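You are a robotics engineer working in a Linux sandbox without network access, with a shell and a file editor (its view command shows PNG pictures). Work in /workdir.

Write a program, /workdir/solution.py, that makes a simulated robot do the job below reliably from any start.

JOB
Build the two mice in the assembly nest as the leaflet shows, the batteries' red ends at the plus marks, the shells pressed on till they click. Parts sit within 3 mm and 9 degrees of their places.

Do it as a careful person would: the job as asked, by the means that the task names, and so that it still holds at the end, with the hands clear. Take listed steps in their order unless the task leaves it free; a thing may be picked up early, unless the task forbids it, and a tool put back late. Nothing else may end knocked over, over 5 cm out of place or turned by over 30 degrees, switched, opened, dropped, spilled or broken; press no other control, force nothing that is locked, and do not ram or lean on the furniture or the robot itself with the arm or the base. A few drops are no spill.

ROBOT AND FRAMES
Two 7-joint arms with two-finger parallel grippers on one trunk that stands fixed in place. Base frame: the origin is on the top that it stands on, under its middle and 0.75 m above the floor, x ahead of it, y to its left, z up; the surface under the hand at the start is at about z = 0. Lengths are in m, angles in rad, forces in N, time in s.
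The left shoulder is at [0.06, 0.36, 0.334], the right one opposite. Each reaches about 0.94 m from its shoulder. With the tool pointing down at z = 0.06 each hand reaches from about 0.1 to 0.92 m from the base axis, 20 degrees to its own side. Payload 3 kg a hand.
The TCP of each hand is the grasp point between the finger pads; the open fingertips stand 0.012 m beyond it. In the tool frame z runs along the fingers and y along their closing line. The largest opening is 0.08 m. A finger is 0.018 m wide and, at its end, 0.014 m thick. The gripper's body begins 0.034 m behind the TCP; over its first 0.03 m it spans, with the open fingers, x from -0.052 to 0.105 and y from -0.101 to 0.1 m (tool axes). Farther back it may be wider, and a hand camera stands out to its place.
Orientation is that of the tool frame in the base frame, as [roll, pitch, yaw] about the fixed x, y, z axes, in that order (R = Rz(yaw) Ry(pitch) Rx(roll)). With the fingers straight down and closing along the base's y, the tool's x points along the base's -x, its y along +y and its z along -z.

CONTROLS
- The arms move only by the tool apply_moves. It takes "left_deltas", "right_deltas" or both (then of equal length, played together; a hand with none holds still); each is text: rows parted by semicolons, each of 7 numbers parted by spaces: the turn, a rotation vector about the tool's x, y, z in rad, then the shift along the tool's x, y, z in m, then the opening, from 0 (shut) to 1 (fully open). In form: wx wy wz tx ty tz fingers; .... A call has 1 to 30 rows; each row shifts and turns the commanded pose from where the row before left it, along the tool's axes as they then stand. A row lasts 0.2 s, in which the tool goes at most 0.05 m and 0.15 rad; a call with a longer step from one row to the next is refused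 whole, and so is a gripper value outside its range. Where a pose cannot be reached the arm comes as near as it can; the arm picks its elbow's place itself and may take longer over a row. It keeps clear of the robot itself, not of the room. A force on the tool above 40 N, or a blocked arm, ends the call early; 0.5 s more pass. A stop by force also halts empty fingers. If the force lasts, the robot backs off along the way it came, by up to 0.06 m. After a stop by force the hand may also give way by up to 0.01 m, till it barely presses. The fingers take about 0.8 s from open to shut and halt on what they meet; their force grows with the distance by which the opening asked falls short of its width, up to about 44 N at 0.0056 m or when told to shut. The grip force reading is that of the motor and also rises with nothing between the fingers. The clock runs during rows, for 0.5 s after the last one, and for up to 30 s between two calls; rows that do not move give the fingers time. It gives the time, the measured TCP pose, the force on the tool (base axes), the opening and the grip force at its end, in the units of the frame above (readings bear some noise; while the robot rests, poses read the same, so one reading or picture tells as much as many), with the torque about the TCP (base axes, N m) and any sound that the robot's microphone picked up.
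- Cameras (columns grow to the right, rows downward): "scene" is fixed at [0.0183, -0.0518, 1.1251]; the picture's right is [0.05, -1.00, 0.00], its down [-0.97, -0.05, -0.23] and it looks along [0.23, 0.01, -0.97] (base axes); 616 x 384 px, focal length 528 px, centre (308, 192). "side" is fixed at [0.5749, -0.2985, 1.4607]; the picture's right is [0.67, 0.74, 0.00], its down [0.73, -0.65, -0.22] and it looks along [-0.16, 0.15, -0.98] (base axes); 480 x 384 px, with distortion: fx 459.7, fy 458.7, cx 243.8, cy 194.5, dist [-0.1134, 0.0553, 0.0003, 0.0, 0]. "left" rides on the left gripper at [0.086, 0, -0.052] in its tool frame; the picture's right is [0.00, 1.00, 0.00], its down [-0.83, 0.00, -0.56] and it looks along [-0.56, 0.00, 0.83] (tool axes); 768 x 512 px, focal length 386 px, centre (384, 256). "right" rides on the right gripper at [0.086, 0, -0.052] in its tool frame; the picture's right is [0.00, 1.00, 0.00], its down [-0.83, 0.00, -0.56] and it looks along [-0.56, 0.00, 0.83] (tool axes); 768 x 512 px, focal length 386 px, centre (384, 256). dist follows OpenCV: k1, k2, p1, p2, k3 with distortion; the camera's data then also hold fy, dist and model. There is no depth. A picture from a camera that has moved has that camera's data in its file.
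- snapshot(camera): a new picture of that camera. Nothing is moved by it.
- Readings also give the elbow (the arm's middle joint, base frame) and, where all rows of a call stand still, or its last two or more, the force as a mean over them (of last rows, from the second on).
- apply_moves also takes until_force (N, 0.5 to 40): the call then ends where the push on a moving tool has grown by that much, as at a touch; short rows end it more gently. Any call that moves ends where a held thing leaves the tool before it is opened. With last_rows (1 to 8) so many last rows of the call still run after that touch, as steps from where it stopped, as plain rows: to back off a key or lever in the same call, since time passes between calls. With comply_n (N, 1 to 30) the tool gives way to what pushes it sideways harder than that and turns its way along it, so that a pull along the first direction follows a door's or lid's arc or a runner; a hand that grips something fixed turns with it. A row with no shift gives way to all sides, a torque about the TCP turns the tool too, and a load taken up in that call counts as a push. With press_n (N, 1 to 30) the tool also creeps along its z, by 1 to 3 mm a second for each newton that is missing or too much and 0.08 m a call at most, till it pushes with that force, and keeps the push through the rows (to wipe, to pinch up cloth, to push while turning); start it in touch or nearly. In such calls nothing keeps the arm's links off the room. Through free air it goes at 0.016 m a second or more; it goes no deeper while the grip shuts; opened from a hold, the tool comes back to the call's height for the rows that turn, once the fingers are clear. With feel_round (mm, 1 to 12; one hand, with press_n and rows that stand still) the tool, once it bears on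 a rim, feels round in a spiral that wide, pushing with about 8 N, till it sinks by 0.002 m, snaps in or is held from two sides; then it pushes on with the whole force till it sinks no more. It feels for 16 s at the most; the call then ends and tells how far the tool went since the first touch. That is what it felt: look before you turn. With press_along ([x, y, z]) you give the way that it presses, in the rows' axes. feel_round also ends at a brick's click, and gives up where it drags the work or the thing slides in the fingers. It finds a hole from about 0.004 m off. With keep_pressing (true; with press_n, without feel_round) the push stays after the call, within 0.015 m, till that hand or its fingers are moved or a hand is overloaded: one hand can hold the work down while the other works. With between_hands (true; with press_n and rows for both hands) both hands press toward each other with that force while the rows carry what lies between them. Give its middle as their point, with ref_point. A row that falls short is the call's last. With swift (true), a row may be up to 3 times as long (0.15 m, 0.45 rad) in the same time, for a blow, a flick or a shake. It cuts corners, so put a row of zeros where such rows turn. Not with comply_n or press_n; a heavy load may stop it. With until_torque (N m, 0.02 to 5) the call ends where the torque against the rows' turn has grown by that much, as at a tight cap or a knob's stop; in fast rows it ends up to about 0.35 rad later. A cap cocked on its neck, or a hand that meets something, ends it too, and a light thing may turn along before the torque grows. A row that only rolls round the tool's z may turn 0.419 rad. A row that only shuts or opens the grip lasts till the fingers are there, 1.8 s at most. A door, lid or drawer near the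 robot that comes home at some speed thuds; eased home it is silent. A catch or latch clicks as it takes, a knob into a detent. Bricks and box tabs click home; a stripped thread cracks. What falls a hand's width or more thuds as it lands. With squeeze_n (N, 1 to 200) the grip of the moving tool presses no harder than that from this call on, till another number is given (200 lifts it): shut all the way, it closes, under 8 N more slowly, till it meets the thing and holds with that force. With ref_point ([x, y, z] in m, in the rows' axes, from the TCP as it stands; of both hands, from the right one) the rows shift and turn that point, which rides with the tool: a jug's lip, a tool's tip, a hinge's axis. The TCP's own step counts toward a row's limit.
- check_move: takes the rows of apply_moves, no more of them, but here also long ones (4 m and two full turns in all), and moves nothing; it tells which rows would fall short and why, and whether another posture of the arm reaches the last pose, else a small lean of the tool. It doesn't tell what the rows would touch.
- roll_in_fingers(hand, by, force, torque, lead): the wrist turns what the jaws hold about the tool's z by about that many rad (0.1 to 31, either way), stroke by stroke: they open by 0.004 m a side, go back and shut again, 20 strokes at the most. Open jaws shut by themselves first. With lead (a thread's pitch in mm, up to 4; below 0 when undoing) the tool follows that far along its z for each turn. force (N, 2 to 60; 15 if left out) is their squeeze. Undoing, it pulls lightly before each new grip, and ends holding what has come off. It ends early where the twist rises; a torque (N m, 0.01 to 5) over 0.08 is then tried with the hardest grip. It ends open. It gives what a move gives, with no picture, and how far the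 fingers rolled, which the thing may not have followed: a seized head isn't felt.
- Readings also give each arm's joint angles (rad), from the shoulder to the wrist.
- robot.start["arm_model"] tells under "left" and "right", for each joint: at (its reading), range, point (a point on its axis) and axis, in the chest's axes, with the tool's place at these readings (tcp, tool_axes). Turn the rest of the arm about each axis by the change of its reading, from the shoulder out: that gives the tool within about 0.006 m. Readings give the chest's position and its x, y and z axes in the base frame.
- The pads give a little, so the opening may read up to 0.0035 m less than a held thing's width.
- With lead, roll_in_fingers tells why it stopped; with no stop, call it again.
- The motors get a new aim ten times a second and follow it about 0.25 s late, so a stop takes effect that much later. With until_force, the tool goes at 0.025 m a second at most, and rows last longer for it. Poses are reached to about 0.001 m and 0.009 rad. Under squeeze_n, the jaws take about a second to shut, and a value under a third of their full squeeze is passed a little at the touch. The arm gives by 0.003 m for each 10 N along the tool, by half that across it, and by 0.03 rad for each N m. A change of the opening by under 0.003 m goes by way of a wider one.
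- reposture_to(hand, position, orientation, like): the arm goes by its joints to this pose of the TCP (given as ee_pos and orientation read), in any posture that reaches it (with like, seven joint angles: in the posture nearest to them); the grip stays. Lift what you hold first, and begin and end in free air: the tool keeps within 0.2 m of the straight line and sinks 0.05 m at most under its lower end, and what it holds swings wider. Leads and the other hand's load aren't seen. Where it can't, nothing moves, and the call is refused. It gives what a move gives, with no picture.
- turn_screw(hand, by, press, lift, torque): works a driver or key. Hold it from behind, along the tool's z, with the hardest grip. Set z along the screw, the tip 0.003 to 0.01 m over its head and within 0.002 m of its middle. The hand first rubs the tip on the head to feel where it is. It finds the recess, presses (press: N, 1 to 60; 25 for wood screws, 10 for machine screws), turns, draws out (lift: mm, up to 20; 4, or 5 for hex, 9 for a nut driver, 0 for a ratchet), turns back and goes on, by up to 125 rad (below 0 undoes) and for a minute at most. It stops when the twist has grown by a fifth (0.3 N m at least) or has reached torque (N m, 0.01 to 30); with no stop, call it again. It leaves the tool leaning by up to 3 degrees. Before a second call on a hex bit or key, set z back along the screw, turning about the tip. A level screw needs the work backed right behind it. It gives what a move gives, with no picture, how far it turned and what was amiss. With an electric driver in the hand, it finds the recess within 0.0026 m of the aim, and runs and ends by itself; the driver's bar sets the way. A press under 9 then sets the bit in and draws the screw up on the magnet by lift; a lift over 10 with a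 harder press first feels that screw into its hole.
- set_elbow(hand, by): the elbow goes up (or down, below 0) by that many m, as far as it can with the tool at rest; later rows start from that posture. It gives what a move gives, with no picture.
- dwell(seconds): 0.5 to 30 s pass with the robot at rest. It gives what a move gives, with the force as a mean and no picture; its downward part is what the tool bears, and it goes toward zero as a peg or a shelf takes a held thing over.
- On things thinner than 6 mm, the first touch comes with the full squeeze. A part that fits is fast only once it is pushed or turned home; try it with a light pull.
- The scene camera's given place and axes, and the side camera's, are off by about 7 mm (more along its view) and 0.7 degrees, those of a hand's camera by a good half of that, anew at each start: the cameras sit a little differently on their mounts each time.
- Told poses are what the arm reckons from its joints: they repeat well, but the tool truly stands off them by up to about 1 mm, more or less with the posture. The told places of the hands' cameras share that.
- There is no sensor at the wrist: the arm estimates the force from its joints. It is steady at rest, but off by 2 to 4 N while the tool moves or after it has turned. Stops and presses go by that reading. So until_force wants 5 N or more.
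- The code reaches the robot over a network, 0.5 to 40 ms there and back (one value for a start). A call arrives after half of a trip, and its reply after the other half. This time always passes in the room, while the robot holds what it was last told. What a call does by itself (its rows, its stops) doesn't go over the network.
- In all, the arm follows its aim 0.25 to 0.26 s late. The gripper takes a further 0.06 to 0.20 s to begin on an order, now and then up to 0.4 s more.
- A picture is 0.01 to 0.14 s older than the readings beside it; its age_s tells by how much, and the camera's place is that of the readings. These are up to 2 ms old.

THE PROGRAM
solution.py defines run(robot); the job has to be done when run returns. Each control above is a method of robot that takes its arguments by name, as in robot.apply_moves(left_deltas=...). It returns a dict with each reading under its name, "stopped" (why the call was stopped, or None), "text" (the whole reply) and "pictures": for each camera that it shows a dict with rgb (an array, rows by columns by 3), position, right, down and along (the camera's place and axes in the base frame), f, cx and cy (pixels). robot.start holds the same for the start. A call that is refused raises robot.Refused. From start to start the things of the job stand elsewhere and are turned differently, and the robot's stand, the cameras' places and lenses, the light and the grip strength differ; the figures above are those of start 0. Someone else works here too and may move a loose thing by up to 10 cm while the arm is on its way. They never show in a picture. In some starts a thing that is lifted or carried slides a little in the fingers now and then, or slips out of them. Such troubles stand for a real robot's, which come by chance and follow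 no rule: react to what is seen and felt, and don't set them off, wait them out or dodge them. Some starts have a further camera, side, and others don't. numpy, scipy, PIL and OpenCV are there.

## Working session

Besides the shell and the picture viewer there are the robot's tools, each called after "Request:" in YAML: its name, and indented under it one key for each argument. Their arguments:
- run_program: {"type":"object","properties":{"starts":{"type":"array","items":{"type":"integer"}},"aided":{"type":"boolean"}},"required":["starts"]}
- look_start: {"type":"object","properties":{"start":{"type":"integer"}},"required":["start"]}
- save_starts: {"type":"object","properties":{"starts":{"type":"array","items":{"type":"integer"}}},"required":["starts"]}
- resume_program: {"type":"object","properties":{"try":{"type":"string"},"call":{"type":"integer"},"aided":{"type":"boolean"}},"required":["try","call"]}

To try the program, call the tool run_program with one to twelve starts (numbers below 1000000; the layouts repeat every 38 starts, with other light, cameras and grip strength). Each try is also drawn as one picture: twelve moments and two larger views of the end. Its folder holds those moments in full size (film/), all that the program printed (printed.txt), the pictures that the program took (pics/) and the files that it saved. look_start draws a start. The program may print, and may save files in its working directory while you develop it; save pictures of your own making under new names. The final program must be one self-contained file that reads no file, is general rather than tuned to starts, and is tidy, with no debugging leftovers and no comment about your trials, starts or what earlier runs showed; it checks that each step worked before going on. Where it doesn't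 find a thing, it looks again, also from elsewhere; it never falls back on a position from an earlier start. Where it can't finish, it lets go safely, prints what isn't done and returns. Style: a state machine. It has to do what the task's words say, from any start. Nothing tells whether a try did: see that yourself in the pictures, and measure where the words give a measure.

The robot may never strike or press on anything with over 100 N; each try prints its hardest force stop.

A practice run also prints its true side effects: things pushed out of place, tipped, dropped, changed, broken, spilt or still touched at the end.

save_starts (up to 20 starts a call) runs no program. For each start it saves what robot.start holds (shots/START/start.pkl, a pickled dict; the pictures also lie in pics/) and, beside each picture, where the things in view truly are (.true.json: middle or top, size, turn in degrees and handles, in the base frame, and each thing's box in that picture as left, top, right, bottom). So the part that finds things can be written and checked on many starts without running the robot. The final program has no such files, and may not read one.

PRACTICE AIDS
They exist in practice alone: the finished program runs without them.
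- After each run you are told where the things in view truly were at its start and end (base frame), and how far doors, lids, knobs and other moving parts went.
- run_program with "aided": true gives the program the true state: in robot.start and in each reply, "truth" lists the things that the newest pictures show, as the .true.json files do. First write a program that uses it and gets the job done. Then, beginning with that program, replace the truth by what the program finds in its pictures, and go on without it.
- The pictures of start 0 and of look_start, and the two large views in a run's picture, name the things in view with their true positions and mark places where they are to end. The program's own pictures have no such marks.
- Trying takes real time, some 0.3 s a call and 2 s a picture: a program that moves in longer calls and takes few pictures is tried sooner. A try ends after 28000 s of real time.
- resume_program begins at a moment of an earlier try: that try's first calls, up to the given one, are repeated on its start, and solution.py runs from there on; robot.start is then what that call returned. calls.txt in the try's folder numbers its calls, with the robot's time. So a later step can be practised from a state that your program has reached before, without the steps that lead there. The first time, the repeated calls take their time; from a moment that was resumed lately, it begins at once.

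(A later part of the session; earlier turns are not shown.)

```bash
cd /workdir/dev; cat src/h_*
```

```text
# ---------------------------------------------------------------- finding things

@functools.cache
def pattern(mesh, rest):
    """Spots that a mesh shows from above, as (paint, weight, spots): the most telling paint first, a ring round it last."""
    lying = resting(mesh, rest)
    points = apply(lying, mesh.points)
    low, high = points.min(0), points.max(0)
    step = np.sqrt(np.prod((high - low)[:2])) / 30
    rim = min(2 * MM + 0.25 * high[2], 0.015)
    grid = np.stack(np.meshgrid(*(np.arange(a - rim - 3 * step, b + rim + 3 * step, step) for a, b in zip(low, high[:2]))), -1)
    above = View(None, (1e4, 0.5, 0.5), shift(z=10) @ turn("x", 180), [])
    pixels = above.project(level(grid.reshape(-1, 2), 0))
    depth, _, paint, owner = above.cast(pixels, [(mesh, lying)])
    inside = (owner == 0) & (paint > 0)
    away = ndimage.distance_transform_edt(~inside.reshape(grid.shape[:2])).ravel() * step
    spots = apply(above.pose, above.rays(pixels) * np.where(inside, depth, 10 - min(high[2] / 2, 0.01))[:, None])
    paints, counts = np.unique(paint[inside], return_counts=True)
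    shares = np.sqrt(counts) / np.sqrt(counts).sum()
    telling = counts * np.linalg.norm(tone(PAINT_COLOURS[paints]) - tone(PAINT_COLOURS[0]), axis=1) ** 2
    groups = [(paints[k], shares[k], inside & (paint == paints[k])) for k in np.argsort(-telling)]
    groups.append((groups[0][0], -0.6, (away > rim) & (away < rim + 2 * step)))
    random = np.random.default_rng(0)
    return [(paint, weight, apply(inverse(lying), random.permutation(spots[chosen])[:int(50 * abs(weight)) + 2]))
            for paint, weight, chosen in groups]


def resting(mesh, rest):
    """The pose of a mesh that is turned over by rest and lies on the level z = 0, its middle over the origin."""
    turned = turn(*rest) @ shift(*-mesh.centre)
    return shift(z=-apply(turned, mesh.points)[:, 2].min()) @ turned


def likeness(view, mesh, pose, rest=FLAT):
    """How well the colours in a view fit a mesh at a pose."""
    means = [sample(view.evidence(paint), view.project(apply(pose, spots))).mean() for paint, _, spots in pattern(mesh, rest)]
    return weigh(means, mesh, rest)


def weigh(means, mesh, rest):
    """One score from the evidence for each part of a pattern; without its most telling paint it is nothing."""
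    return np.minimum(2 * means[0], 1) * sum(mean * np.float32(weight) for mean, (_, weight, _) in zip(means, pattern(mesh, rest)))


def cap_score(view, pose, others):
    """Round zero for a receiver's cap, and far below for the shadows and other dark things that look much like it.

    The cap is of one even colour, which is bluer than a shadow and ends at its outline.
    """
    outline = view.project(apply(pose, RECEIVER.mesh.points))
    grid = np.stack(np.meshgrid(*map(np.arange, outline.min(0).round() - 5, outline.max(0).round() + 6)), -1)
    depth, _, paint, _ = view.cast(grid.reshape(-1, 2), [(RECEIVER.mesh, pose)])
    nearest, colour, _, _ = view.cast(grid.reshape(-1, 2), scene_of(others) + view.fingers)
    cap = (paint == PAINT_NAMES.index("black")).reshape(grid.shape[:2])
    inward, outward = ndimage.distance_transform_edt(cap), ndimage.distance_transform_edt(~cap)
    core, ring = inward >= min(2, 0.55 * inward.max()), (outward > 1.5) & (outward < 3.7)
    logs = np.log(cv2.GaussianBlur(sample(view.rgb, grid), (0, 0), 0.7) + 0.03)
    light, blue = (values - np.median(values[core]) for values in (logs.mean(-1), logs[..., 2] - logs[..., 0]))
    alike = 1 / (1 + np.hypot(light / 0.15, blue / 0.08) ** 4)
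    explained = ((nearest < depth) | (colour @ TONES[0] < 0.5))[core.ravel()]
    return (alike[core].mean() - alike[ring].mean() - explained.mean()) / 2 + np.clip(-2 * np.median(blue[ring]), 0, 0.2) - 0.55


def slot_score(view, pose, end):
    """Zero for a button shell (end 1) that shows the wheel's slot and for a battery cover (end -1) that doesn't, else below."""
    spots = np.array([[(end * x, y, 25.5) for x in range(23, 36, 3)] for y in (0, -10, 10)]) * MM
    middle, *sides = np.median(tone(sample(view.rgb, view.project(apply(pose, spots)))), axis=1)
    slotted = np.clip((np.linalg.norm(middle - np.mean(sides, axis=0)) - 0.35) / 0.6, 0, 1)
    return -0.35 * (1 - slotted if end > 0 else slotted)


def tell_tale(kind, view, pose, others):
    """The score for what sets a kind of thing apart from its look-alikes."""
    if kind is RECEIVER:
        return cap_score(view, pose, others)
    return slot_score(view, pose, 1 if kind in SHELLS.values() else -1) if kind.clicks and pose[2, 2] > 0.7 else 0


class Search:
    """A search for things in a few views, in which some known things are blanked out."""

    def __init__(self, views, blanked, supports):
        self.views = [(view, view.covered(view.fingers + scene_of(blanked))) for view in views]
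        self.others, self.supports = blanked + supports, supports

    def _plan(self, paint, unseen, origin, cell, shape):
        """The evidence for a paint on a level grid, or a given value where no view shows it; near views count most."""
        total, weight = np.full(shape, 1e-6 * unseen, np.float32), np.full(shape, 1e-6, np.float32)
        x, y = (origin[k] + cell * np.arange(shape[k], dtype=np.float32) for k in (0, 1))
        for view, covered in self.views:
            local = inverse(view.pose)[:3] @ np.array([(0, cell, 0, 0), (cell, 0, 0, 0), (*origin, 1)]).T
            lens = np.array([(view.focal, 0, view.middle[0]), (0, view.focal, view.middle[1]), (0, 0, 1)])
            free, evidence = (cv2.warpPerspective(image, lens @ local, shape[::-1], flags=cv2.INTER_LINEAR | cv2.WARP_INVERSE_MAP)
                              for image in ((~covered).astype(np.float32), view.evidence(paint)))
            ahead = local[2, 0] * np.arange(shape[1]) + local[2, 1] * np.arange(shape[0])[:, None] + local[2, 2] > 0
            place = view.pose[:3, 3].tolist()
            worth = (free > 0.99) * ahead * (0.1 / ((x[:, None] - place[0]) ** 2 + (y - place[1]) ** 2 + place[2] ** 2)) ** 5
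            total, weight = total + worth * evidence, weight + worth
        return (total / weight).astype(np.float32)

    def _seeds(self, kind, rest, area, count):
        """Poses within an area (two corners) at which the colours suggest a kind of thing, best first."""
        mesh, lying = kind.mesh, resting(kind.mesh, rest)
        size = np.ptp(apply(lying, mesh.points), axis=0)[:2].min()
        cell = np.clip(size / 14, 2 * MM, 6 * MM)
        low, border = np.array(area[0]), int((mesh.radius + 0.03) / cell)
        rows, columns = ((area[1] - low) / cell).astype(int) + 1
        shape = rows + 2 * border, columns + 2 * border
        plan = functools.cache(lambda paint, unseen, z: self._plan(paint, unseen, (*(low - border * cell), z * 2 * cell), cell, shape))

        def mean(pose, paint, weight, spots):
            cells = (apply(pose, spots) / (cell, cell, 2 * cell)).round().astype(int) + (border, border, 0)
            unseen = 0.5 if weight < 0 and kind is RECEIVER else 0.1    # or the shadow beside a known thing would pass for it
            return sum(plan(paint, unseen, z)[i:i + rows, j:j + columns] for i, j, z in cells) / len(cells)

        turned = [turn("z", yaw) @ lying for yaw in kind.yaws]
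        scores = np.array([weigh([mean(pose, *group) for group in pattern(mesh, rest)], mesh, rest) for pose in turned])
        seeds, reach, least = [], int(0.7 * size / cell) + 1, max(0.12, 0.45 * scores.max())
        for _ in range(count):
            _, i, j = np.unravel_index(scores.argmax(), scores.shape)
            if scores[:, i, j].max() < least:
                break
            window = scores[:, max(i - reach, 0):i + reach + 1, max(j - reach, 0):j + reach + 1]
            enough = 0.75 * window.max()
            while window.max() > enough:
                which, k, m = np.unravel_index(window.argmax(), window.shape)
                seeds.append(shift(*(low + cell * np.array([max(i - reach, 0) + k, max(j - reach, 0) + m]))) @ turned[which])
                window[np.cos((np.array(kind.yaws) - kind.yaws[which]) * DEG) > 0.6] = 0
            window[:] = 0
        return seeds

    def _traces(self, kind, rest, area, count, tile=48, border=96):
        """Poses within an area at which the edges in the first view suggest a kind of thing, best first."""
        (view, covered), mesh, lying = self.views[0], kind.mesh, resting(kind.mesh, rest)
        grain = np.pad(view.grain * ~covered, ((0, 0), (border, border), (border, border)))
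        height, peaks = apply(lying, mesh.centre)[2], []
        for middle in np.mgrid[tile:covered.shape[1]:2 * tile, tile:covered.shape[0]:2 * tile].reshape(2, -1).T:
            spot = view.on_level(middle[None], height)[0]
            if np.abs(np.clip(spot[:2], *area) - spot[:2]).max() > 0.04 or np.linalg.norm(spot - view.pose[:3, 3]) > 0.4:
                continue
            for turned in (turn("z", yaw) @ lying for yaw in range(0, 180 if rest is FLAT else 360, 20)):
                edges = Edges(view, mesh, shift(*spot[:2]) @ turned, [], 1)
                marks = np.c_[np.abs(edges.across @ BEARINGS.T).argmax(1), edges.pixels.round() + border - tile].astype(int)[::2]
                if len(marks) > 10:
                    match = np.average([grain[k, j:j + 2 * tile:2, i:i + 2 * tile:2] for k, i, j in marks], 0, edges.worth[::2])
                    peaks.append((match.max(), middle - tile + 2 * np.array(np.unravel_index(match.argmax(), match.shape))[::-1], turned))
        seeds = []
        for _, pixel, turned in sorted(peaks, key=lambda peak: -peak[0])[:20 * count]:
            ground = height_of(self.supports, view.on_level(pixel[None], height + 0.005)[0])
            spot = view.on_level(pixel[None], height + ground)[0, :2]
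            if (np.clip(spot, *area) == spot).all() and sum(np.linalg.norm(spot - seed[:2, 3]) < mesh.radius for seed in seeds) < 2:
                seeds.append(shift(*spot) @ turned)
        return seeds[:count]

    def _clearest(self, mesh, rest, pose):
        """The close views that show all of a thing, or else the nearest that does, or else those that show most of it."""
        spots = apply(pose, np.vstack([spots for _, weight, spots in pattern(mesh, rest) if weight > 0]))
        shares, distances = {}, {view: np.linalg.norm(view.pose[:3, 3] - spots.mean(0)) for view, _ in self.views}
        for view, covered in self.views:
            pixels = view.project(spots)
            column, row = pixels[view.inside(pixels)].astype(int).T
            shares[view] = (~covered[row, column]).sum() / len(spots)
        whole = sorted((view for view in shares if shares[view] > 0.9), key=distances.get)
        most = [view for view in sorted(shares, key=shares.get, reverse=True)[:2] if shares[view] > 0.15]
        return [view for view in whole if distances[view] < 0.25] or whole[:1] or most

    def settle(self, kind, pose):
        """The thing that the views show at about this pose."""
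        mesh, centre = kind.mesh, apply(pose, kind.mesh.centre)
        rest = kind.rest_at(pose)
        others, views = nearby(self.others, centre, mesh.radius), self._clearest(mesh, rest, pose)
        if not views:
            return Thing(mesh, pose, kind)
        toward = views[0].pose[:3, 3] - centre
        reach = int(np.clip((0.003 + mesh.radius / 8) * views[0].focal / np.linalg.norm(toward), 5, 18))

        def attempt(seed, rise, tilt):
            found, score = fit(mesh, seed, views, scene_of(others), (8, 8, rise, tilt, tilt, 10), (reach, 4, 2))
            score += max(likeness(view, mesh, found, rest) + tell_tale(kind, view, found, others) for view in views)
            return Thing(mesh, upright(kind, found, UP), kind, score)

        best = attempt(pose, 0.35, 0.4) if rest is FLAT else attempt(pose, 1, 5)
        if self.supports and not (kind in (WHEEL, RECEIVER) and rest is FLAT) and clearance(centre[None], mesh.radius, others) < 0:
            ways = range(0, 360, 60) if 0.3 < best.score < 1.25 else ()
            for seed in [best.pose] + [about(centre, turn("z", way) @ turn("y", 18) @ turn("z", -way)) @ pose for way in ways]:
                leaning = attempt(shift(*toward * 0.005 / toward[2]) @ seed, 6, 8)
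                best = leaning if leaning.score > best.score + 0.03 else best
            if all(other.kind in (NEST, HOLDER) for other in others if lies_over(best, other)):
                best.pose = grounding(best, toward, others) @ best.pose
        return best

    def candidates(self, kind, rests, area):
        """Things of a kind that may lie in an area, each with its score."""
        for rest in rests:
            for pose in (self._traces if kind is WHEEL else self._seeds)(kind, rest, area, kind.seeds):
                yield self.settle(kind, shift(z=height_of(self.supports, apply(pose, kind.mesh.centre))) @ pose)


def grounding(thing, sight, others):
    """The shift along the line of sight, which one picture hardly tells, that makes a thing rest on what is under it."""
    rises = np.arange(-3.5, 6.1, 0.5) * MM
    shifts = rises[:, None] * sight / sight[2]
    room = clearance(thing.points + shifts[:, None], 0, others + [TABLE], 3.5 * MM)
    return shift(*shifts[np.argmin(np.abs(room) + np.abs(rises) / 4)])


def overlap(a, b):
    """Whether the middle of either thing lies over the other."""
    def over(one, other):
        spot = apply(inverse(other.pose), np.r_[one.centre[:2], other.centre[2]])
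        return (np.abs(spot - other.mesh.centre) < (other.mesh.high - other.mesh.low) / 2 + 2 * MM).all()
    return over(a, b) or over(b, a)


def coincides(thing, others):
    return any(np.linalg.norm(thing.centre - other.centre) < thing.mesh.radius / 2 for other in others)


def favour(things, likelier, margin):
    """The things, without those that don't score better by a margin than a likelier one in the same place."""
    return [thing for thing in things if thing in likelier or not any(
        overlap(thing, other) and other.score > max(other.kind.least, thing.score - margin) for other in likelier)]


def lies_over(upper, lower):
    outlines = [cv2.convexHull((thing.points[:, :2] / MM).astype(np.float32)) for thing in (upper, lower)]
    return cv2.intersectConvexConvex(*outlines)[0] > 3


def scene_of(things):
    return [(thing.mesh, thing.pose) for thing in things]


def nearby(things, point, distance):
    return [thing for thing in things if np.linalg.norm(thing.centre - point) < thing.mesh.radius + distance + 0.03]


def height_of(things, point):
    """How high the things reach at a point."""
    above = View(None, (1e4, 0.5, 0.5), shift(*point[:2], 1) @ turn("x", 180), [])
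    depth = above.cast(np.array([(0.0, 0.0), (40, 40), (-40, -40)]), scene_of(things))[0]
    return max(1 - np.median(depth), 0)


class Bench:
    """What is known to lie on the bench."""

    def __init__(self, space):
        self.space = space
        self.things = []
        self.mice = {}              # by colour: the base in the nest, with all that is built on it
        self.built = []             # the parts that are in the mice
        self.ghosts = []            # things that a closer look didn't bear out
        self.upset = set()          # kinds that have fallen or been moved, and may lie anyhow

    def of(self, *kinds):
        return [thing for thing in self.things if thing.kind in kinds]

    @property
    def nest(self):
        return self.of(NEST)[0]

    @property
    def parts(self):
        return [thing for thing in self.things if thing.kind.grips]

    def around(self, point, distance, without=None):
        return [thing for thing in nearby(self.things + list(self.mice.values()), point, distance) if thing is not without]

    def missing(self):
        wanted = Counter({kind: kind.count for tier in SEARCH_ORDER for kind in tier})
        return wanted - Counter(thing.kind for thing in self.things + self.built)

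    def area(self, kind):
        """The corners of the area where a kind of thing may lie."""
        if kind is NEST:
            return np.array([(0.05, -0.6), (0.5, 0.5)])
        x, y = self.nest.pose[:2, 3]
        if kind is LEAFLET:
            return np.array([(x + 0.19, y - 0.1), (x + 0.3, y + 0.11)])
        return np.array([(-0.06, y - 0.62), (0.71, y + 0.6)] if kind in self.upset else [(-0.02, y - 0.54), (0.68, y + 0.495)])

    def scan(self, views, stale=(), window=(-np.inf, np.inf)):
        """Look within a window (two corners) for all that is missing, and afresh for the stale things; gives what was found."""
        self.things = [thing for thing in self.things if thing not in stale]
        known = len(self.things)
        for tier in SEARCH_ORDER:
            wanted, found = self.missing(), []
            for kind in tier:
                if wanted[kind] and (kind is NEST or self.of(NEST)):
                    hints = [thing for thing in stale if thing.kind is kind]
                    found += self._candidates(kind, views, np.clip(self.area(kind), *window), hints)
            taken = [thing for thing in self.built if thing.kind in tier]
            for thing in sorted((thing for thing in found if not coincides(thing, taken)), key=lambda thing: -thing.score):
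                if thing.score > thing.kind.least and wanted[thing.kind] > 0 and not any(overlap(thing, other) for other in self.of(*tier)):
                    self.things.append(thing)
                    wanted[thing.kind] -= 1
        return self.things[known:]

    def _candidates(self, kind, views, area, hints):
        mice = list(self.mice.values())
        supports = self.of(NEST, HOLDER) + mice if kind.perches or kind is WHEEL or kind in self.upset else []
        if kind not in self.upset:
            supports = [thing for thing in supports if thing not in mice]
        search = Search(views, [thing for thing in self.space.stands + self.things + mice if thing not in supports], supports)
        guesses = [holder.pose @ CRADLE for holder in self.of(HOLDER)] if kind is WHEEL else []
        rests = () if kind in (WHEEL, LEAFLET) else kind.rests
        if kind is LEAFLET:     # its print hides its colour, so its whole area is tried
            guesses = [shift(*spot) for spot in itertools.product(*map(np.arange, *area, (0.025, 0.025)))]
        if kind in self.upset:
            guesses += [mouse.pose @ kind.seat for mouse in mice if kind not in BASES.values()]
            rests = kind.rests + kind.falls
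        guessed = [search.settle(kind, pose) for pose in guesses]
        areas = [area] + [hint.centre[:2] + [(-0.025,), (0.025,)] for hint in hints if kind in self.upset]
        found = guessed + [thing for area in areas for thing in search.candidates(kind, rests, area)]
        ghosts = [ghost for ghost in self.ghosts if ghost.kind is kind]
        found = [search.settle(kind, hint.pose) for hint in hints] + [thing for thing in found if not coincides(thing, ghosts)]
        if kind is RECEIVER:    # the cap of a lying one looks like a standing one, and its plug much like the table
            return favour(found, [thing for thing in found if abs(thing.pose[2, 2]) < 0.5], 0.38)
        if kind is BOARD:       # its underside has few edges, which are easily matched
            return favour(found, [thing for thing in found if thing.pose[2, 2] > 0], 0.2)
        return favour(found, guessed, 0.15) if kind is WHEEL else found
```

```bash
cd /workdir/dev; cat src/e_*; cat src/b_*
```

```text
# ---------------------------------------------------------------- free space and ways through it

BENCH_DEPTH = 0.715     # the wall stands this far ahead
HEADROOM = 0.06         # all that lies on the bench, and the finished mice, stay below this
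MARGIN = 0.025          # the room that a travelling arm keeps, where it can
SHY_OF_OTHER, SHY_OF_SELF = 0.022, 0.011    # the robot stops an arm this far from the other one, and from itself
SHY_OF_SHOULDER = 0.205                     # and may stop a wrist this far from the other shoulder

SLAB = Mesh(box(0, 0, 4000, 4000, -2000, 0, "table"))
TABLE = Thing(SLAB, shift())


def clearance(points, radii, things, margin=MARGIN):
    """The least distance of each set of balls from the things, if it is under the margin."""
    room = np.full(points.shape[:-1], np.inf)
    for thing in things:
        local = apply(inverse(thing.pose), points)
        near = np.maximum(thing.mesh.low - local, local - thing.mesh.high).max(-1) - radii < margin
        if near.any():
            spots = local[near]
            outside = np.min([(spots @ planes[:, :3].T + planes[:, 3]).max(-1) for planes in thing.mesh.hulls], axis=0)
            room[near] = np.minimum(room[near], outside)
    return np.minimum((room - radii).min(-1), margin)


def ball_gap(centres, radii, other_centres, other_radii):
    squares = (dot(centres, centres)[..., None] + dot(other_centres, other_centres)[..., None, :]
               - 2 * centres @ np.swapaxes(other_centres, -1, -2))
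    return (np.sqrt(np.abs(squares)) - radii[:, None] - other_radii).min((-1, -2))


def corners(mesh):
    return np.array(list(itertools.product(*zip(mesh.low, mesh.high))))


@functools.cache
def finger_points(opening):
    mesh = fingers_mesh(opening)
    points = np.vstack([np.linspace(a, b, int(np.linalg.norm(b - a) / 0.003) + 2) for a, b in mesh.points[mesh.edges]])
    return np.unique(points[points[:, 2] > -0.036].round(4), axis=0)


def fingers_at(pose, opening):
    return apply(pose, finger_points(round(opening / MM)))


class Space:
    """The walls, the post and whatever else stands tall, and ways for an arm between them."""

    def __init__(self, arms):
        self.arms = arms
        self.side_wall = Thing(SLAB, shift(y=-0.6) @ turn("x", -90))
        self.berths = [Thing(berth_mesh(), shift(*arm.shoulder[:2])) for arm in arms]
        self.stands = [Thing(post_mesh(), shift())] + [Thing(plinth_mesh(), shift(*arm.shoulder[:2])) for arm in arms]
        self.fixed = [Thing(SLAB, shift(x=BENCH_DEPTH) @ turn("y", -90)), self.side_wall] + self.stands
        self.tall = [Thing(Mesh(box(600, 0, 300, 3000, 0, 270, "paper")), shift())]
        self.random = np.random.default_rng(1)

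    def lay_out(self, nest, leaflet):
        """The bench ends to the right of this station, and another station begins to its left."""
        y = nest.pose[1, 3]
        self.side_wall.pose[1, 3] = y - 0.68
        self.tall = [leaflet, Thing(Mesh(box(800, 500, 1000, 1000, 0, 270, "paper")), shift(y=y + 0.6))]

    def other(self, arm):
        return self.arms[arm.name == "left"]

    def admits(self, points):
        return clearance(points, 0, self.fixed + self.tall + self.berths) > 0.012

    def body_room(self, arm, joints, things, beside):
        """The room round an arm's links and hand, with the other arm at the joint angles beside."""
        other = self.other(arm)
        balls, radii, links = arm.balls(joints).astype(np.float32), arm.radii.astype(np.float32), arm.ball_links
        outer, far, root = links > 1, links > 3, links <= 1
        return np.minimum.reduce([
            clearance(balls[..., outer, :], radii[outer], self.fixed + self.tall + things),
            clearance(balls[..., far, :], radii[far], self.berths),
            ball_gap(balls, radii, other.balls(beside).astype(np.float32), other.radii.astype(np.float32)) - SHY_OF_OTHER,
            ball_gap(balls[..., far, :], radii[far], balls[..., root, :], radii[root]) - SHY_OF_SELF])

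    def travel_room(self, arm, joints, beside):
        """The room round an arm, its fingers and its load, which all keep above the things on the bench."""
        points = corners(fingers_mesh(round(arm.width / MM)))
        if arm.load:
            points = np.vstack([points, apply(arm.grip, corners(arm.load.mesh))])
        points, floor = apply(arm.tool(joints), points), [Thing(SLAB, shift(z=HEADROOM - 0.01))]
        return np.minimum.reduce([self.body_room(arm, joints, floor, beside), clearance(points, 0, floor),
                                  clearance(points, 0.01, self.fixed + self.tall + self.berths)])

    def _rate(self, arm, ways, beside):
        """The cost of ways in joint space, and by how much each falls short of the room that it should keep."""
        path = np.maximum(1 - np.abs(np.linspace(0, 3, 55)[:, None] - np.arange(4)), 0) @ ways
        room = self.travel_room(arm, path, beside)
        gone = np.cumsum(np.linalg.norm(np.diff(path, axis=1, prepend=path[:, :1]) * JOINT_WEIGHTS, axis=-1), axis=1)
        wanted = np.minimum(room[:, :1] + 0.03 * gone, room[:, -1:] + 0.03 * (gone[:, -1:] - gone))
        short = np.maximum(np.minimum(wanted, 0.7 * MARGIN) - 0.003 - room, 0).sum(1)
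        places = arm.tool(path)[..., :3, 3]
        straying = 4 * np.linalg.norm(np.diff(places, axis=1), axis=-1).sum(1) + 10 * places[..., 2].max(1)
        return gone[:, -1] + bool(arm.load) * straying + 30 * short + 100 * (short > 0), short

    def route(self, arm, goal, beside):
        """The corners of a clear way in joint space to the goal, or None. A load is carried low and level."""
        straight = np.linspace(arm.joints, goal, 4)
        ups, heights = np.hsplit(np.linspace(*arm.tool(straight[[0, 3]])[:, 2], 4)[1:3], [3])
        ways, trials, clear = straight[None], np.tile(straight, (4 * bool(arm.load), 1, 1)), 0
        for attempt in range(24):
            if arm.load:
                lifts = np.linspace(0.005, 0.03 + 0.0005 * attempt ** 2, len(trials))[:, None]
                trials[:, 1:3] = arm.levelled(trials[:, 1:3], heights[:, 0] + lifts, unit(ups))
            ways = np.concatenate([ways, trials])
            costs, short = self._rate(arm, ways, beside)
            costs[0] -= 0.2 * (attempt == 0)
            ways, clear = ways[np.argsort(costs)[:5]], clear + (short[costs.argmin()] == 0)
            if clear > (3 if arm.load and attempt else 0):
                break
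            trials = self.random.choice(ways, 40)
            trials[:, 1:3] = arm.within_limits(trials[:, 1:3] + (0.15, 0.4, 0.07, 0.7)[attempt % 4] * self.random.normal(size=(40, 2, 7)))
        if not clear:
            return None
        return straight[-1:] if np.array_equal(ways[0], straight) else ways[0, 1:]
# ---------------------------------------------------------------- the things of the job
# Each is drawn standing on z = 0 (round ones about their middle), with x toward the mouse's wheel end.

LENGTH, BREADTH, TAPER = 53.15, 28.65, 0.041    # the half sizes of a mouse's outline, and how it narrows


def mouse_outline(inset):
    angles = (np.arange(48) + 0.5) * np.pi / 24
    ring = np.c_[np.cos(angles), np.sin(angles)]
    ring /= (np.abs(ring) ** 3).sum(1, keepdims=True) ** (1 / 3)
    return ring * (LENGTH - inset, BREADTH - inset) * np.c_[np.ones(48), 1 - TAPER * ring[:, 0]]


def fork(x, y, bottom, notch, paint):
    solids = box(x, y, 10, 3.4, bottom, notch, paint)
    for side in (-1, 1):
        solids += loft([level(oblong(x + side * (10 - wide) / 2, y, wide, 3.4), notch + up)
                        for wide, up in ((3.25, 0), (3.25, 2), (1.5, 4))], paint)
    return solids


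def base_mesh(paint):
    solids = loft([level(mouse_outline(inset), z) for inset, z in ((1.4, 0), (0, 5.7), (0.1, 6), (3, 6), (3, 8))], paint)
    solids += loft([level(oblong(-35, 0, *size), z) for size, z in (
        ((10.9, 18.4), 8), ((10.9, 18.4), 15), ((5.15, 12.65), 15), ((5.15, 12.65), 8.1))], [paint, paint, "hole"])
    solids += box(31.4, 0, 2.9, 23.8, 8, 10.3, paint) + lathe(8, 0, [(4, 8), (4, 9.15)], "lens")
    solids += box(-14, 9.05, 2.1, 4.8, 8, 8.1, "hole")
    for side in (-1, 1):
        solids += lathe(6, side * 11.5, [(3.5, 8), (3.5, 10.5), (1.6, 10.5), (1.6, 13.9), (0.6, 16)], paint, 10)
        solids += box(-16, side * 23.85, 6, 0.6, 8, 16.2, paint)
        for end in (-1, 1):
            solids += loft([level(oblong(-16 + end * (7.1 + cut), side * 16.5, 2.9 - 2 * cut, 3), z)
                            for cut, z in ((0, 8), (0, 12.4), (0.85, 14.4))], paint)
    return Mesh(solids)


def board_mesh():
    solids = box(0, 0, 40.8, 35.7, 0, 1.4, "green") + box(-12, 0, 10.8, 9.9, 1.4, 4.2, "black")
    for side in (-1, 1):
        solids += box(12.9, side * 14.45, 12.5, 5.6, 1.4, 7.6, "black")
        solids += box(15.2, side * 14.45, 1.6, 2.9, 7.6, 8.8, "cream")
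        solids += fork(7.95, side * 5.6, 1.4, 13, "cream") + lathe(-13.2, side * 11.5, [(1.9, -0.05), (1.9, 0.5)], "hole", 10)
        for pad in range(3):
            solids += box(-5.75 + 4 * pad, side * 12.6, 1.65, 3.3, 1.4, 2.2, "gold")
    return Mesh(solids)


def wheel_mesh():
    solids = lathe(0, 0, [(9, -3.4), (10.7, -2.3), (10.7, 2.3), (9, 3.4)], "tyre", 24)
    for ends in ((-8.55, -3.4), (3.4, 8.55)):
        solids += lathe(0, 0, [(1.6, z) for z in ends], "cream", 10)
    return Mesh(moved(solids, turn("x", 90)))


def battery_mesh():
    """Its red end points along -y."""
    profile = [(4.7, -21.85), (5.12, -21.1), (5.12, 9.3), (5.12, 20.7), (4.7, 21.4), (1.7, 21.4), (1.7, 22.4)]
    return Mesh(moved(lathe(0, 0, profile, ["plate", "cell", "red", "plate", "plate", "plate"], 20), turn("x", 90)))


def receiver_mesh():
    def ring(inset, z):
        x, y = 3.76 - inset, 7.8 - inset
        half = np.array([(x, 0.7 - y), (x, y - 0.7), (x - 0.7, y), (0.7 - x, y)])
        return level(np.vstack([half, -half]), z)
    cap = loft([ring(0.5, 11.4), ring(0, 12), ring(0, 17.6), ring(0.5, 18.2)], "black")
    return Mesh(cap + box(0, 0, 4.4, 11.9, 0, 11.4, "steel"))


def shell_mesh(paint, end):
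    """The button shell (end 1) or the battery cover (end -1), drawn about the middle of the whole mouse."""
    def height(x, y):
        u = x / LENGTH
        out = (abs(u) ** 3 + np.abs(y / BREADTH / (1 - TAPER * u)) ** 3) ** (1 / 3)
        return 7 + (23.4 - 2.35 * u - 4.9 * u * u) * np.maximum(1 - out ** 2.29, 0) ** 0.369

    def half_width(x):
        return BREADTH * (1 - TAPER * x / LENGTH) * (1 - abs(x / LENGTH) ** 3) ** (1 / 3)

    def flank(x, slot):
        """One side of a cross-section, from the rim up to a slot of this half width."""
        y = slot + (half_width(x) - slot) * np.array([1, 1, 0.993, 0.972, 0.935, 0.88, 0.8, 0.69, 0.55, 0.38, 0.2, 0])
        return np.c_[np.full(len(y), x), y, np.r_[0, 7, height(x, y[2:])]]

    def wall(sections):
        rings = [np.vstack([section, section[::-1] * (0.97, 0.945, 0.947)]) for section in sections]
        return loft([(rings[0] + rings[0][::-1]) / 2] + rings, paint, capped=False)

    if end < 0:
        flanks = [flank(-x, 0) for x in (0.3, 8, 16, 23, 29, 35, 40, 44.2, 47.3, 49.7, 51.5, 52.5, 53, LENGTH - 1e-9)]
        return Mesh(wall([np.vstack([side * (1, -1, 1), side[-2::-1]]) for side in flanks]))
    places = (1.7, 9, 16.1, 18.2, 25, 31.5, 38.3, 40.4, 44.2, 47.3, 49.7, 51.5, 52.5, 53.08)
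    flanks = [flank(x, 4.47 if 18 < x < 39 else 0.55) for x in places]
    return Mesh(wall(flanks) + wall([side[::-1] * (1, -1, 1) for side in flanks]) + box(4.2, 0, 5, 19.5, 26.5, 28.5, paint))


def nest_mesh():
    solids = loft([level(oblong(0, 0, 159.8 - cut, 229.6 - cut), z) for cut, z in ((0, 0), (0, 7), (2, 8))], "plate")
    for y in (-55, 55):
        solids += box(0, y, 91.8, 31.7, 8, 19.6, "black")
        for x, out in itertools.product((45.8, -45.6), (-1, 1)):
            solids += lathe(x, y + out * (25 if x > 0 else 26.5), [(3.9, 8), (3.9, 24.6), (1.8, 27.8)], "cream", 10)
    return Mesh(solids)


def holder_mesh():
    return Mesh(box(0, 0, 80, 170, 0, 11.8, "slate") + fork(0, 5.3, 11.8, 24.1, "hole") + fork(0, -5.3, 11.8, 24.1, "hole"))


def leaflet_mesh():
    """A card that leans away from the robot, on a prop."""
    top = level(oblong(38, 0, 1, 420), 265)
    return Mesh(loft([level(oblong(-96, 0, 1, 420), 0), top], "paper")
                + loft([level(oblong(1, 0, 191, 420), 0), top + (1.5, 0, 0)], "table"))


def plinth_mesh():
    def outline(side, rear):
        return np.vstack([np.roll(circle(0, 0, 72), 2, axis=0)[:5], [(5, side), (-rear, 0.7 * side), (-rear, -0.7 * side), (5, -side)]])
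    return Mesh(prism(outline(98, 155), 0, 18, "white") + prism(outline(74, 135), 0, 100, "white")
                + lathe(0, 0, [(70, 100), (60, 150), (60, 330)], "white", 12))


def berth_mesh():
    """The space round a plinth that the robot won't let a hand into."""
    outline = np.vstack([np.roll(circle(0, 0, 100, 32), 8, axis=0)[:17], [(-165, 90), (-165, -90)]])
    return Mesh(loft([level(outline * 0.88, 0), level(outline, 30), level(outline, 330)], "white"))


def post_mesh():
    return Mesh(lathe(0, 0, [(56, 0), (56, 75)], "black", 12) + box(-25, 0, 200, 62, 70, 108, "black")
                + lathe(0, 0, [(26, 100), (26, 400)], "black", 8) + lathe(0, 0, [(26, 400), (26, 1200)], "black", 8))


PAD_EDGE = np.array([(-8.65, -5.35), (-8.55, 8.5), (-7.75, 10.6), (-5, 12), (5, 12), (7.75, 10.6), (8.55, 8.5), (8.65, -5.35)])


@functools.lru_cache(maxsize=64)
def fingers_mesh(opening):
    """Both fingers in the tool's frame, for an opening in mm."""
    finger = loft([np.c_[PAD_EDGE[:, 0], np.full(8, y), PAD_EDGE[:, 1]] for y in (-0.1, 9.45, 14.35)], ["rubber", "finger"])
    finger += loft([level(oblong(0, y, wide, 7.7), z)
                    for y, wide, z in ((21.05, 21.1, -45), (21.05, 21.1, -22.35), (12, 17.2, -5.35))], "finger")
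    finger = moved(finger, shift(y=opening / 2))
    return Mesh(finger + moved(finger, turn("z", 180)))
```

```bash
cd /workdir/dev; cat src/a_*; cat src/f_*
```

```text
import bisect
import copy
import functools
import itertools
from collections import Counter
from dataclasses import dataclass, replace
from enum import Enum, auto

import cv2
import numpy as np
from scipy import ndimage
from scipy.spatial import ConvexHull
from scipy.spatial.transform import Rotation

MM = 1e-3
DEG = np.pi / 180
UP = np.array([0.0, 0.0, 1.0])


# ---------------------------------------------------------------- poses (4 x 4 matrices)

def shift(x=0.0, y=0.0, z=0.0):
    pose = np.eye(4)
    pose[:3, 3] = x, y, z
    return pose


def turn(axis, degrees):
    pose = np.eye(4)
    pose[:3, :3] = Rotation.from_euler(axis, degrees, degrees=True).as_matrix()
    return pose


def pose_of(step):
    """The pose for a shift and a rotation vector (six numbers)."""
    pose = shift(*step[:3])
    pose[:3, :3] = Rotation.from_rotvec(step[3:]).as_matrix()
    return pose


def step_of(pose):
    return np.r_[pose[:3, 3], Rotation.from_matrix(pose[:3, :3]).as_rotvec()]


def inverse(pose):
    return np.linalg.inv(pose)


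def apply(pose, points):
    """Points of any shape moved by one pose, or a list of points moved by each of many poses."""
    if pose.ndim == 2:
        return (points.reshape(-1, 3) @ pose[:3, :3].T + pose[:3, 3]).reshape(points.shape)
    return points @ np.swapaxes(pose[..., :3, :3], -1, -2) + pose[..., None, :3, 3]


def about(point, motion):
    return shift(*point) @ motion @ shift(*-point)


def gap(a, b):
    """Distance and angle between two poses."""
    step = step_of(inverse(a) @ b)
    return np.linalg.norm(step[:3]), np.linalg.norm(step[3:])


def heading(pose):
    return np.arctan2(pose[1, 0], pose[0, 0]) / DEG


def lean(pose):
    return np.arccos(np.clip(pose[2, 2], -1, 1))


def dot(a, b):
    return (a * b).sum(-1)


def unit(vectors):
    return vectors / (np.linalg.norm(vectors, axis=-1, keepdims=True) + 1e-12)


# ---------------------------------------------------------------- meshes (drawn in mm)

PAINTS = {  # colours in proportion to the table's
    "table": (1.0, 1.0, 1.0), "white": (1.55, 1.56, 1.72), "blue": (0.58, 0.92, 1.62),
    "green": (0.32, 0.66, 0.45), "red": (1.6, 0.5, 0.44), "lens": (0.68, 0.3, 0.3),
    "black": (0.42, 0.44, 0.49), "hole": (0.3, 0.31, 0.35), "cream": (1.6, 1.6, 1.55),
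    "gold": (1.2, 1.05, 0.72), "steel": (1.35, 1.35, 1.38), "plate": (1.2, 1.25, 1.34),
    "slate": (0.58, 0.62, 0.72), "tyre": (1.15, 1.17, 1.27), "cell": (0.41, 0.68, 1.44),
    "rubber": (0.7, 0.72, 0.78), "finger": (2.2, 2.3, 2.5), "paper": (1.6, 1.63, 1.7),
}
PAINT_NAMES = list(PAINTS)
PAINT_COLOURS = np.array(list(PAINTS.values()))


def loft(rings, paint, capped=True):
    """A skin over rings of equal length, which run anticlockwise about the way the skin grows.

    A list of paints names one for each band; the caps take the outer two.
    """
    rings = np.array(rings, float)
    count, size = rings.shape[:2]
    paints = [paint] * (count - 1) if isinstance(paint, str) else paint
    faces, colours = [], []
    for band in range(count - 1):
        for i in range(size):
            a, b = band * size + i, band * size + (i + 1) % size
            faces += [(a, b, b + size), (a, b + size, a + size)]
            colours += [paints[band]] * 2
    if capped:
        last = (count - 1) * size
        for i in range(1, size - 1):
            faces += [(0, i + 1, i), (last, last + i, last + i + 1)]
            colours += [paints[0], paints[-1]]
    return [(rings.reshape(-1, 3), np.array(faces), colours)]


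def level(outline, z):
    return np.c_[outline, np.full(len(outline), z)]


def oblong(x, y, length, width):
    return np.array([(-1, -1), (1, -1), (1, 1), (-1, 1)]) * (length / 2, width / 2) + (x, y)


def circle(x, y, radius, sides=16):
    angles = np.arange(sides) * 2 * np.pi / sides
    return np.c_[x + radius * np.cos(angles), y + radius * np.sin(angles)]


def prism(outline, bottom, top, paint):
    return loft([level(outline, bottom), level(outline, top)], paint)


def box(x, y, length, width, bottom, top, paint):
    return prism(oblong(x, y, length, width), bottom, top, paint)


def lathe(x, y, profile, paint, sides=16):
    """A body of revolution about an upright axis, from (radius, height) pairs."""
    return loft([level(circle(x, y, radius, sides), z) for radius, z in profile], paint)


def moved(solids, pose):
    return [(apply(pose, points), faces, paints) for points, faces, paints in solids]


class Mesh:
    """Painted triangles (in m) and the edges between them."""

    def __init__(self, solids):
        self.drawing = solids
        starts = np.cumsum([0] + [len(points) for points, _, _ in solids])
        self.points = np.vstack([points for points, _, _ in solids]) * MM
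        self.faces = np.vstack([faces + start for (_, faces, _), start in zip(solids, starts)])
        self.paint = np.array([PAINT_NAMES.index(name) for _, _, paints in solids for name in paints])
        a, b, c = self.points[self.faces.T]
        self.normals = unit(np.cross(b - a, c - a) * 1e6)
        sides = np.sort(self.faces[:, [0, 1, 1, 2, 2, 0]].reshape(-1, 2), axis=1)
        self.edges, first, which = np.unique(sides, axis=0, return_index=True, return_inverse=True)
        second = first.copy()
        second[which.ravel()] = np.arange(len(sides))
        self.flanks = one, other = np.array([first, second]) // 3
        bend = (self.normals[one] * self.normals[other]).sum(1)
        self.crease = (one == other) | (self.paint[one] != self.paint[other]) | (bend < 0.8)
        self.low, self.high = self.points.min(0), self.points.max(0)
        self.centre = (self.low + self.high) / 2
        self.radius = np.linalg.norm(self.high - self.low) / 2
        self.solids = np.split(self.points, starts[1:-1])

    def hulls(self):
        """The planes that bound each solid."""
        return [np.unique(ConvexHull(points).equations.round(6), axis=0) for points in self.solids]

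    def joined(self, other, pose):
        return Mesh(self.drawing + moved(other.drawing, shift(*pose[:3, 3] / MM) @ shift(*-pose[:3, 3]) @ pose))


@dataclass(eq=False)
class Thing:
    mesh: Mesh
    pose: np.ndarray
    kind: object = None
    score: float = 0.0      # how well the pictures last showed it

    @property
    def centre(self):
        return apply(self.pose, self.mesh.centre)

    @property
    def points(self):
        return apply(self.pose, self.mesh.points)
# ---------------------------------------------------------------- the robot's controls

class Setback(Exception):
    """Something didn't go as planned."""


class Rig:
    """The robot, with its readings kept in the arms."""

    def __init__(self, robot):
        self.robot = robot
        start = robot.start
        chest = shift(*start["chest position"])
        chest[:3, :3] = np.transpose(start["chest axes"])
        self.arms = [Arm(name, start["arm_model"][name], chest) for name in ("left", "right")]
        self.space = Space(self.arms)
        self.sounds = []
        self.read(start)
        for arm in self.arms:
            arm.aim = arm.pose
            arm.mount = inverse(arm.pose) @ camera_pose(start["pictures"][arm.name])

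    def read(self, reply):
        for arm in self.arms:
            arm.before, arm.pose = arm.pose, shift(*reply[arm.name + "_ee_pos"])
            arm.pose[:3, :3] = Rotation.from_euler("xyz", reply[arm.name + "_orientation"]).as_matrix()
            arm.joints = np.array(reply[arm.name + "_joint angles"])
            arm.width, arm.force = reply[arm.name + "_width"], np.array(reply[arm.name + "_force"])
        self.stop = reply.get("stopped")
        self.sounds += [reply["heard"]] if reply.get("heard") else []
        return not self.stop

    def play(self, arm, way, **options):
        """Aim at these poses, one a row; true if nothing stopped the arm."""
        for first in range(0, len(way), 30):
            poses = [arm.aim] + way[first:first + 30]
            steps = [step_of(inverse(a) @ b) for a, b in zip(poses, poses[1:])]
            rows = [" ".join(f"{value:.7f}" for value in (*step[3:], *step[:3], arm.opening / OPEN)) for step in steps]
            if not self.read(self.robot.apply_moves(**{arm.name + "_deltas": "; ".join(rows)}, **options)):
                on_line = "on the row's line" in self.stop
                arm.aim = nearest_on(poses, arm.pose) if on_line else arm.pose
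                return False
            arm.aim = arm.pose if "press_n" in options else poses[-1]
            distance, angle = gap(arm.aim, arm.pose)
            if distance > 0.015 or angle > 5 * DEG:
                self.stop, arm.aim = "it fell short", arm.pose
                return False
        return True

    def slide(self, arm, *poses, pace=0.02, rest=2, **options):
        """Go straight through these poses, at a pace in m a row."""
        way = []
        for here, pose in zip((arm.aim, *poses), poses):
            whole = step_of(inverse(here) @ pose)
            count = int(max(np.linalg.norm(whole[:3]) / pace, np.linalg.norm(whole[3:]) / 0.12)) + 1
            way += [here @ pose_of(whole * (k + 1) / count) for k in range(count)]
        return self.play(arm, way + way[-1:] * rest, **options)

    def move(self, arm, pose, **options):
        """A straight move that nothing should stop."""
        if not self.slide(arm, pose, **options):
            raise Setback(f"the {arm.name} arm was stopped: {self.stop}")

    def jaws(self, arm, opening, squeeze=200):
        arm.opening = float(np.clip(opening, 0, OPEN))
        if abs(arm.width - arm.opening) > 0.001:
            self.play(arm, [arm.aim] * 3, squeeze_n=squeeze)

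    def open_up(self, arm):
        """Take the fingers out of the camera's view, if there is room for that."""
        if self.space.admits(fingers_at(arm.pose, OPEN)):
            self.jaws(arm, OPEN)

    def swing(self, arm, joints, pose=None):
        """Go by the joints to a posture, along a clear way and in hops too short to stray from it."""
        way = self.space.route(arm, joints, self.space.other(arm).joints)
        if way is None:
            raise Setback(f"the {arm.name} arm has no clear way")
        hops = []
        for here, corner in zip([arm.joints, *way], way):
            count = int(np.abs((corner - here) * JOINT_WEIGHTS).max() / 0.7) + 1
            hops += list(np.linspace(here, corner, count + 1)[1:])
        for hop in hops:
            aim = pose if pose is not None and hop is hops[-1] else arm.tool(hop)
            angles = Rotation.from_matrix(aim[:3, :3]).as_euler("xyz")
            try:
                arrived = self.read(self.robot.reposture_to(hand=arm.name, position=aim[:3, 3].tolist(),
                                                            orientation=angles.tolist(), like=hop.tolist()))
                arm.aim = aim if arrived else arm.pose
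            except self.robot.Refused:      # rows may go nearer to the other arm
                arrived = self.slide(arm, *arm.tool(np.linspace(arm.joints, hop, 8)[1:-1]), aim, pace=0.03)
            if not arrived:
                raise Setback(f"the {arm.name} arm was stopped: {self.stop}")
            if arm.load and arm.width < 0.002:
                raise Setback(f"the {arm.load.kind.name} has left the fingers")

    def ways_to(self, arm, poses, costs):
        """The cost, joint angles and pose of the free postures that reach any of the poses, best first."""
        joints, strain = arm.postures(np.array(poses))
        which, kind = np.nonzero(np.isfinite(strain))
        joints = joints[which, kind]
        room = self.space.travel_room(arm, joints, self.space.other(arm).rest)
        cost = (strain + np.reshape(costs, (-1, 1)))[which, kind] + 40 * (MARGIN - room) + 0.15 * np.abs(joints - arm.joints) @ JOINT_WEIGHTS
        return [(cost[k], joints[k], poses[which[k]]) for k in np.argsort(cost) if room[k] > 0.003]

    def park(self, arm):
        if np.abs(arm.joints - arm.rest).max() > 0.2:
            self.swing(arm, arm.rest)

    def picture(self, arm):
        picture = self.robot.snapshot(camera=arm.name)["pictures"][arm.name]
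        rgb = picture["rgb"].astype(np.float32)
        if arm.tint is None:
            arm.tint = unit(np.median(rgb[200:].reshape(-1, 3), axis=0)) * 3 ** 0.5
        rgb /= (arm.tint * np.median(rgb[200::4, ::4])).astype(np.float32)
        return rgb, (picture["f"], picture["cx"], picture["cy"])

    def look(self, arm):
        rgb, lens = self.picture(arm)
        if not arm.sighted:
            self.sight(arm, rgb, lens)
        return View(rgb, lens, arm.pose @ arm.mount, [(fingers_mesh(round(arm.width / MM, 1)), arm.pose)])

    @staticmethod
    def sight(arm, rgb, lens):
        """Correct the camera's place on the hand from where it sees the open fingers."""
        views, mesh, slack = [View(rgb, lens, DOWN @ arm.mount, [])], fingers_mesh(round(arm.width / MM)), (4, 4, 4, 0.4, 0.4, 0.4)
        fits = []
        for offset in sorted(itertools.product((0, -0.006, 0.006), repeat=3), key=np.linalg.norm):
            seed = DOWN @ arm.mount @ shift(*offset) @ inverse(arm.mount)
            fits.append(fit(mesh, seed, views, [], slack, (24, 8, 3), home=DOWN))
            if sum(score > 0.5 for _, score in fits) == 2:
                break
        pose, score = fit(mesh, max(fits, key=lambda found: found[1])[0], views, [], slack, (3, 2, 2), home=DOWN)
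        if score > 0.45:
            arm.mount, arm.sighted = inverse(pose) @ DOWN @ arm.mount, True


def camera_pose(picture):
    pose = shift(*picture["position"])
    pose[:3, :3] = Rotation.from_matrix(np.transpose([picture[key] for key in ("right", "down", "along")])).as_matrix()
    return pose


def nearest_on(way, pose):
    """The pose along a way that lies nearest to a given one."""
    along = [a @ pose_of(share * step_of(inverse(a) @ b)) for a, b in zip(way, way[1:]) for share in np.linspace(0, 1, 21)]
    return min(along, key=lambda other: np.linalg.norm(other[:3, 3] - pose[:3, 3]))
```

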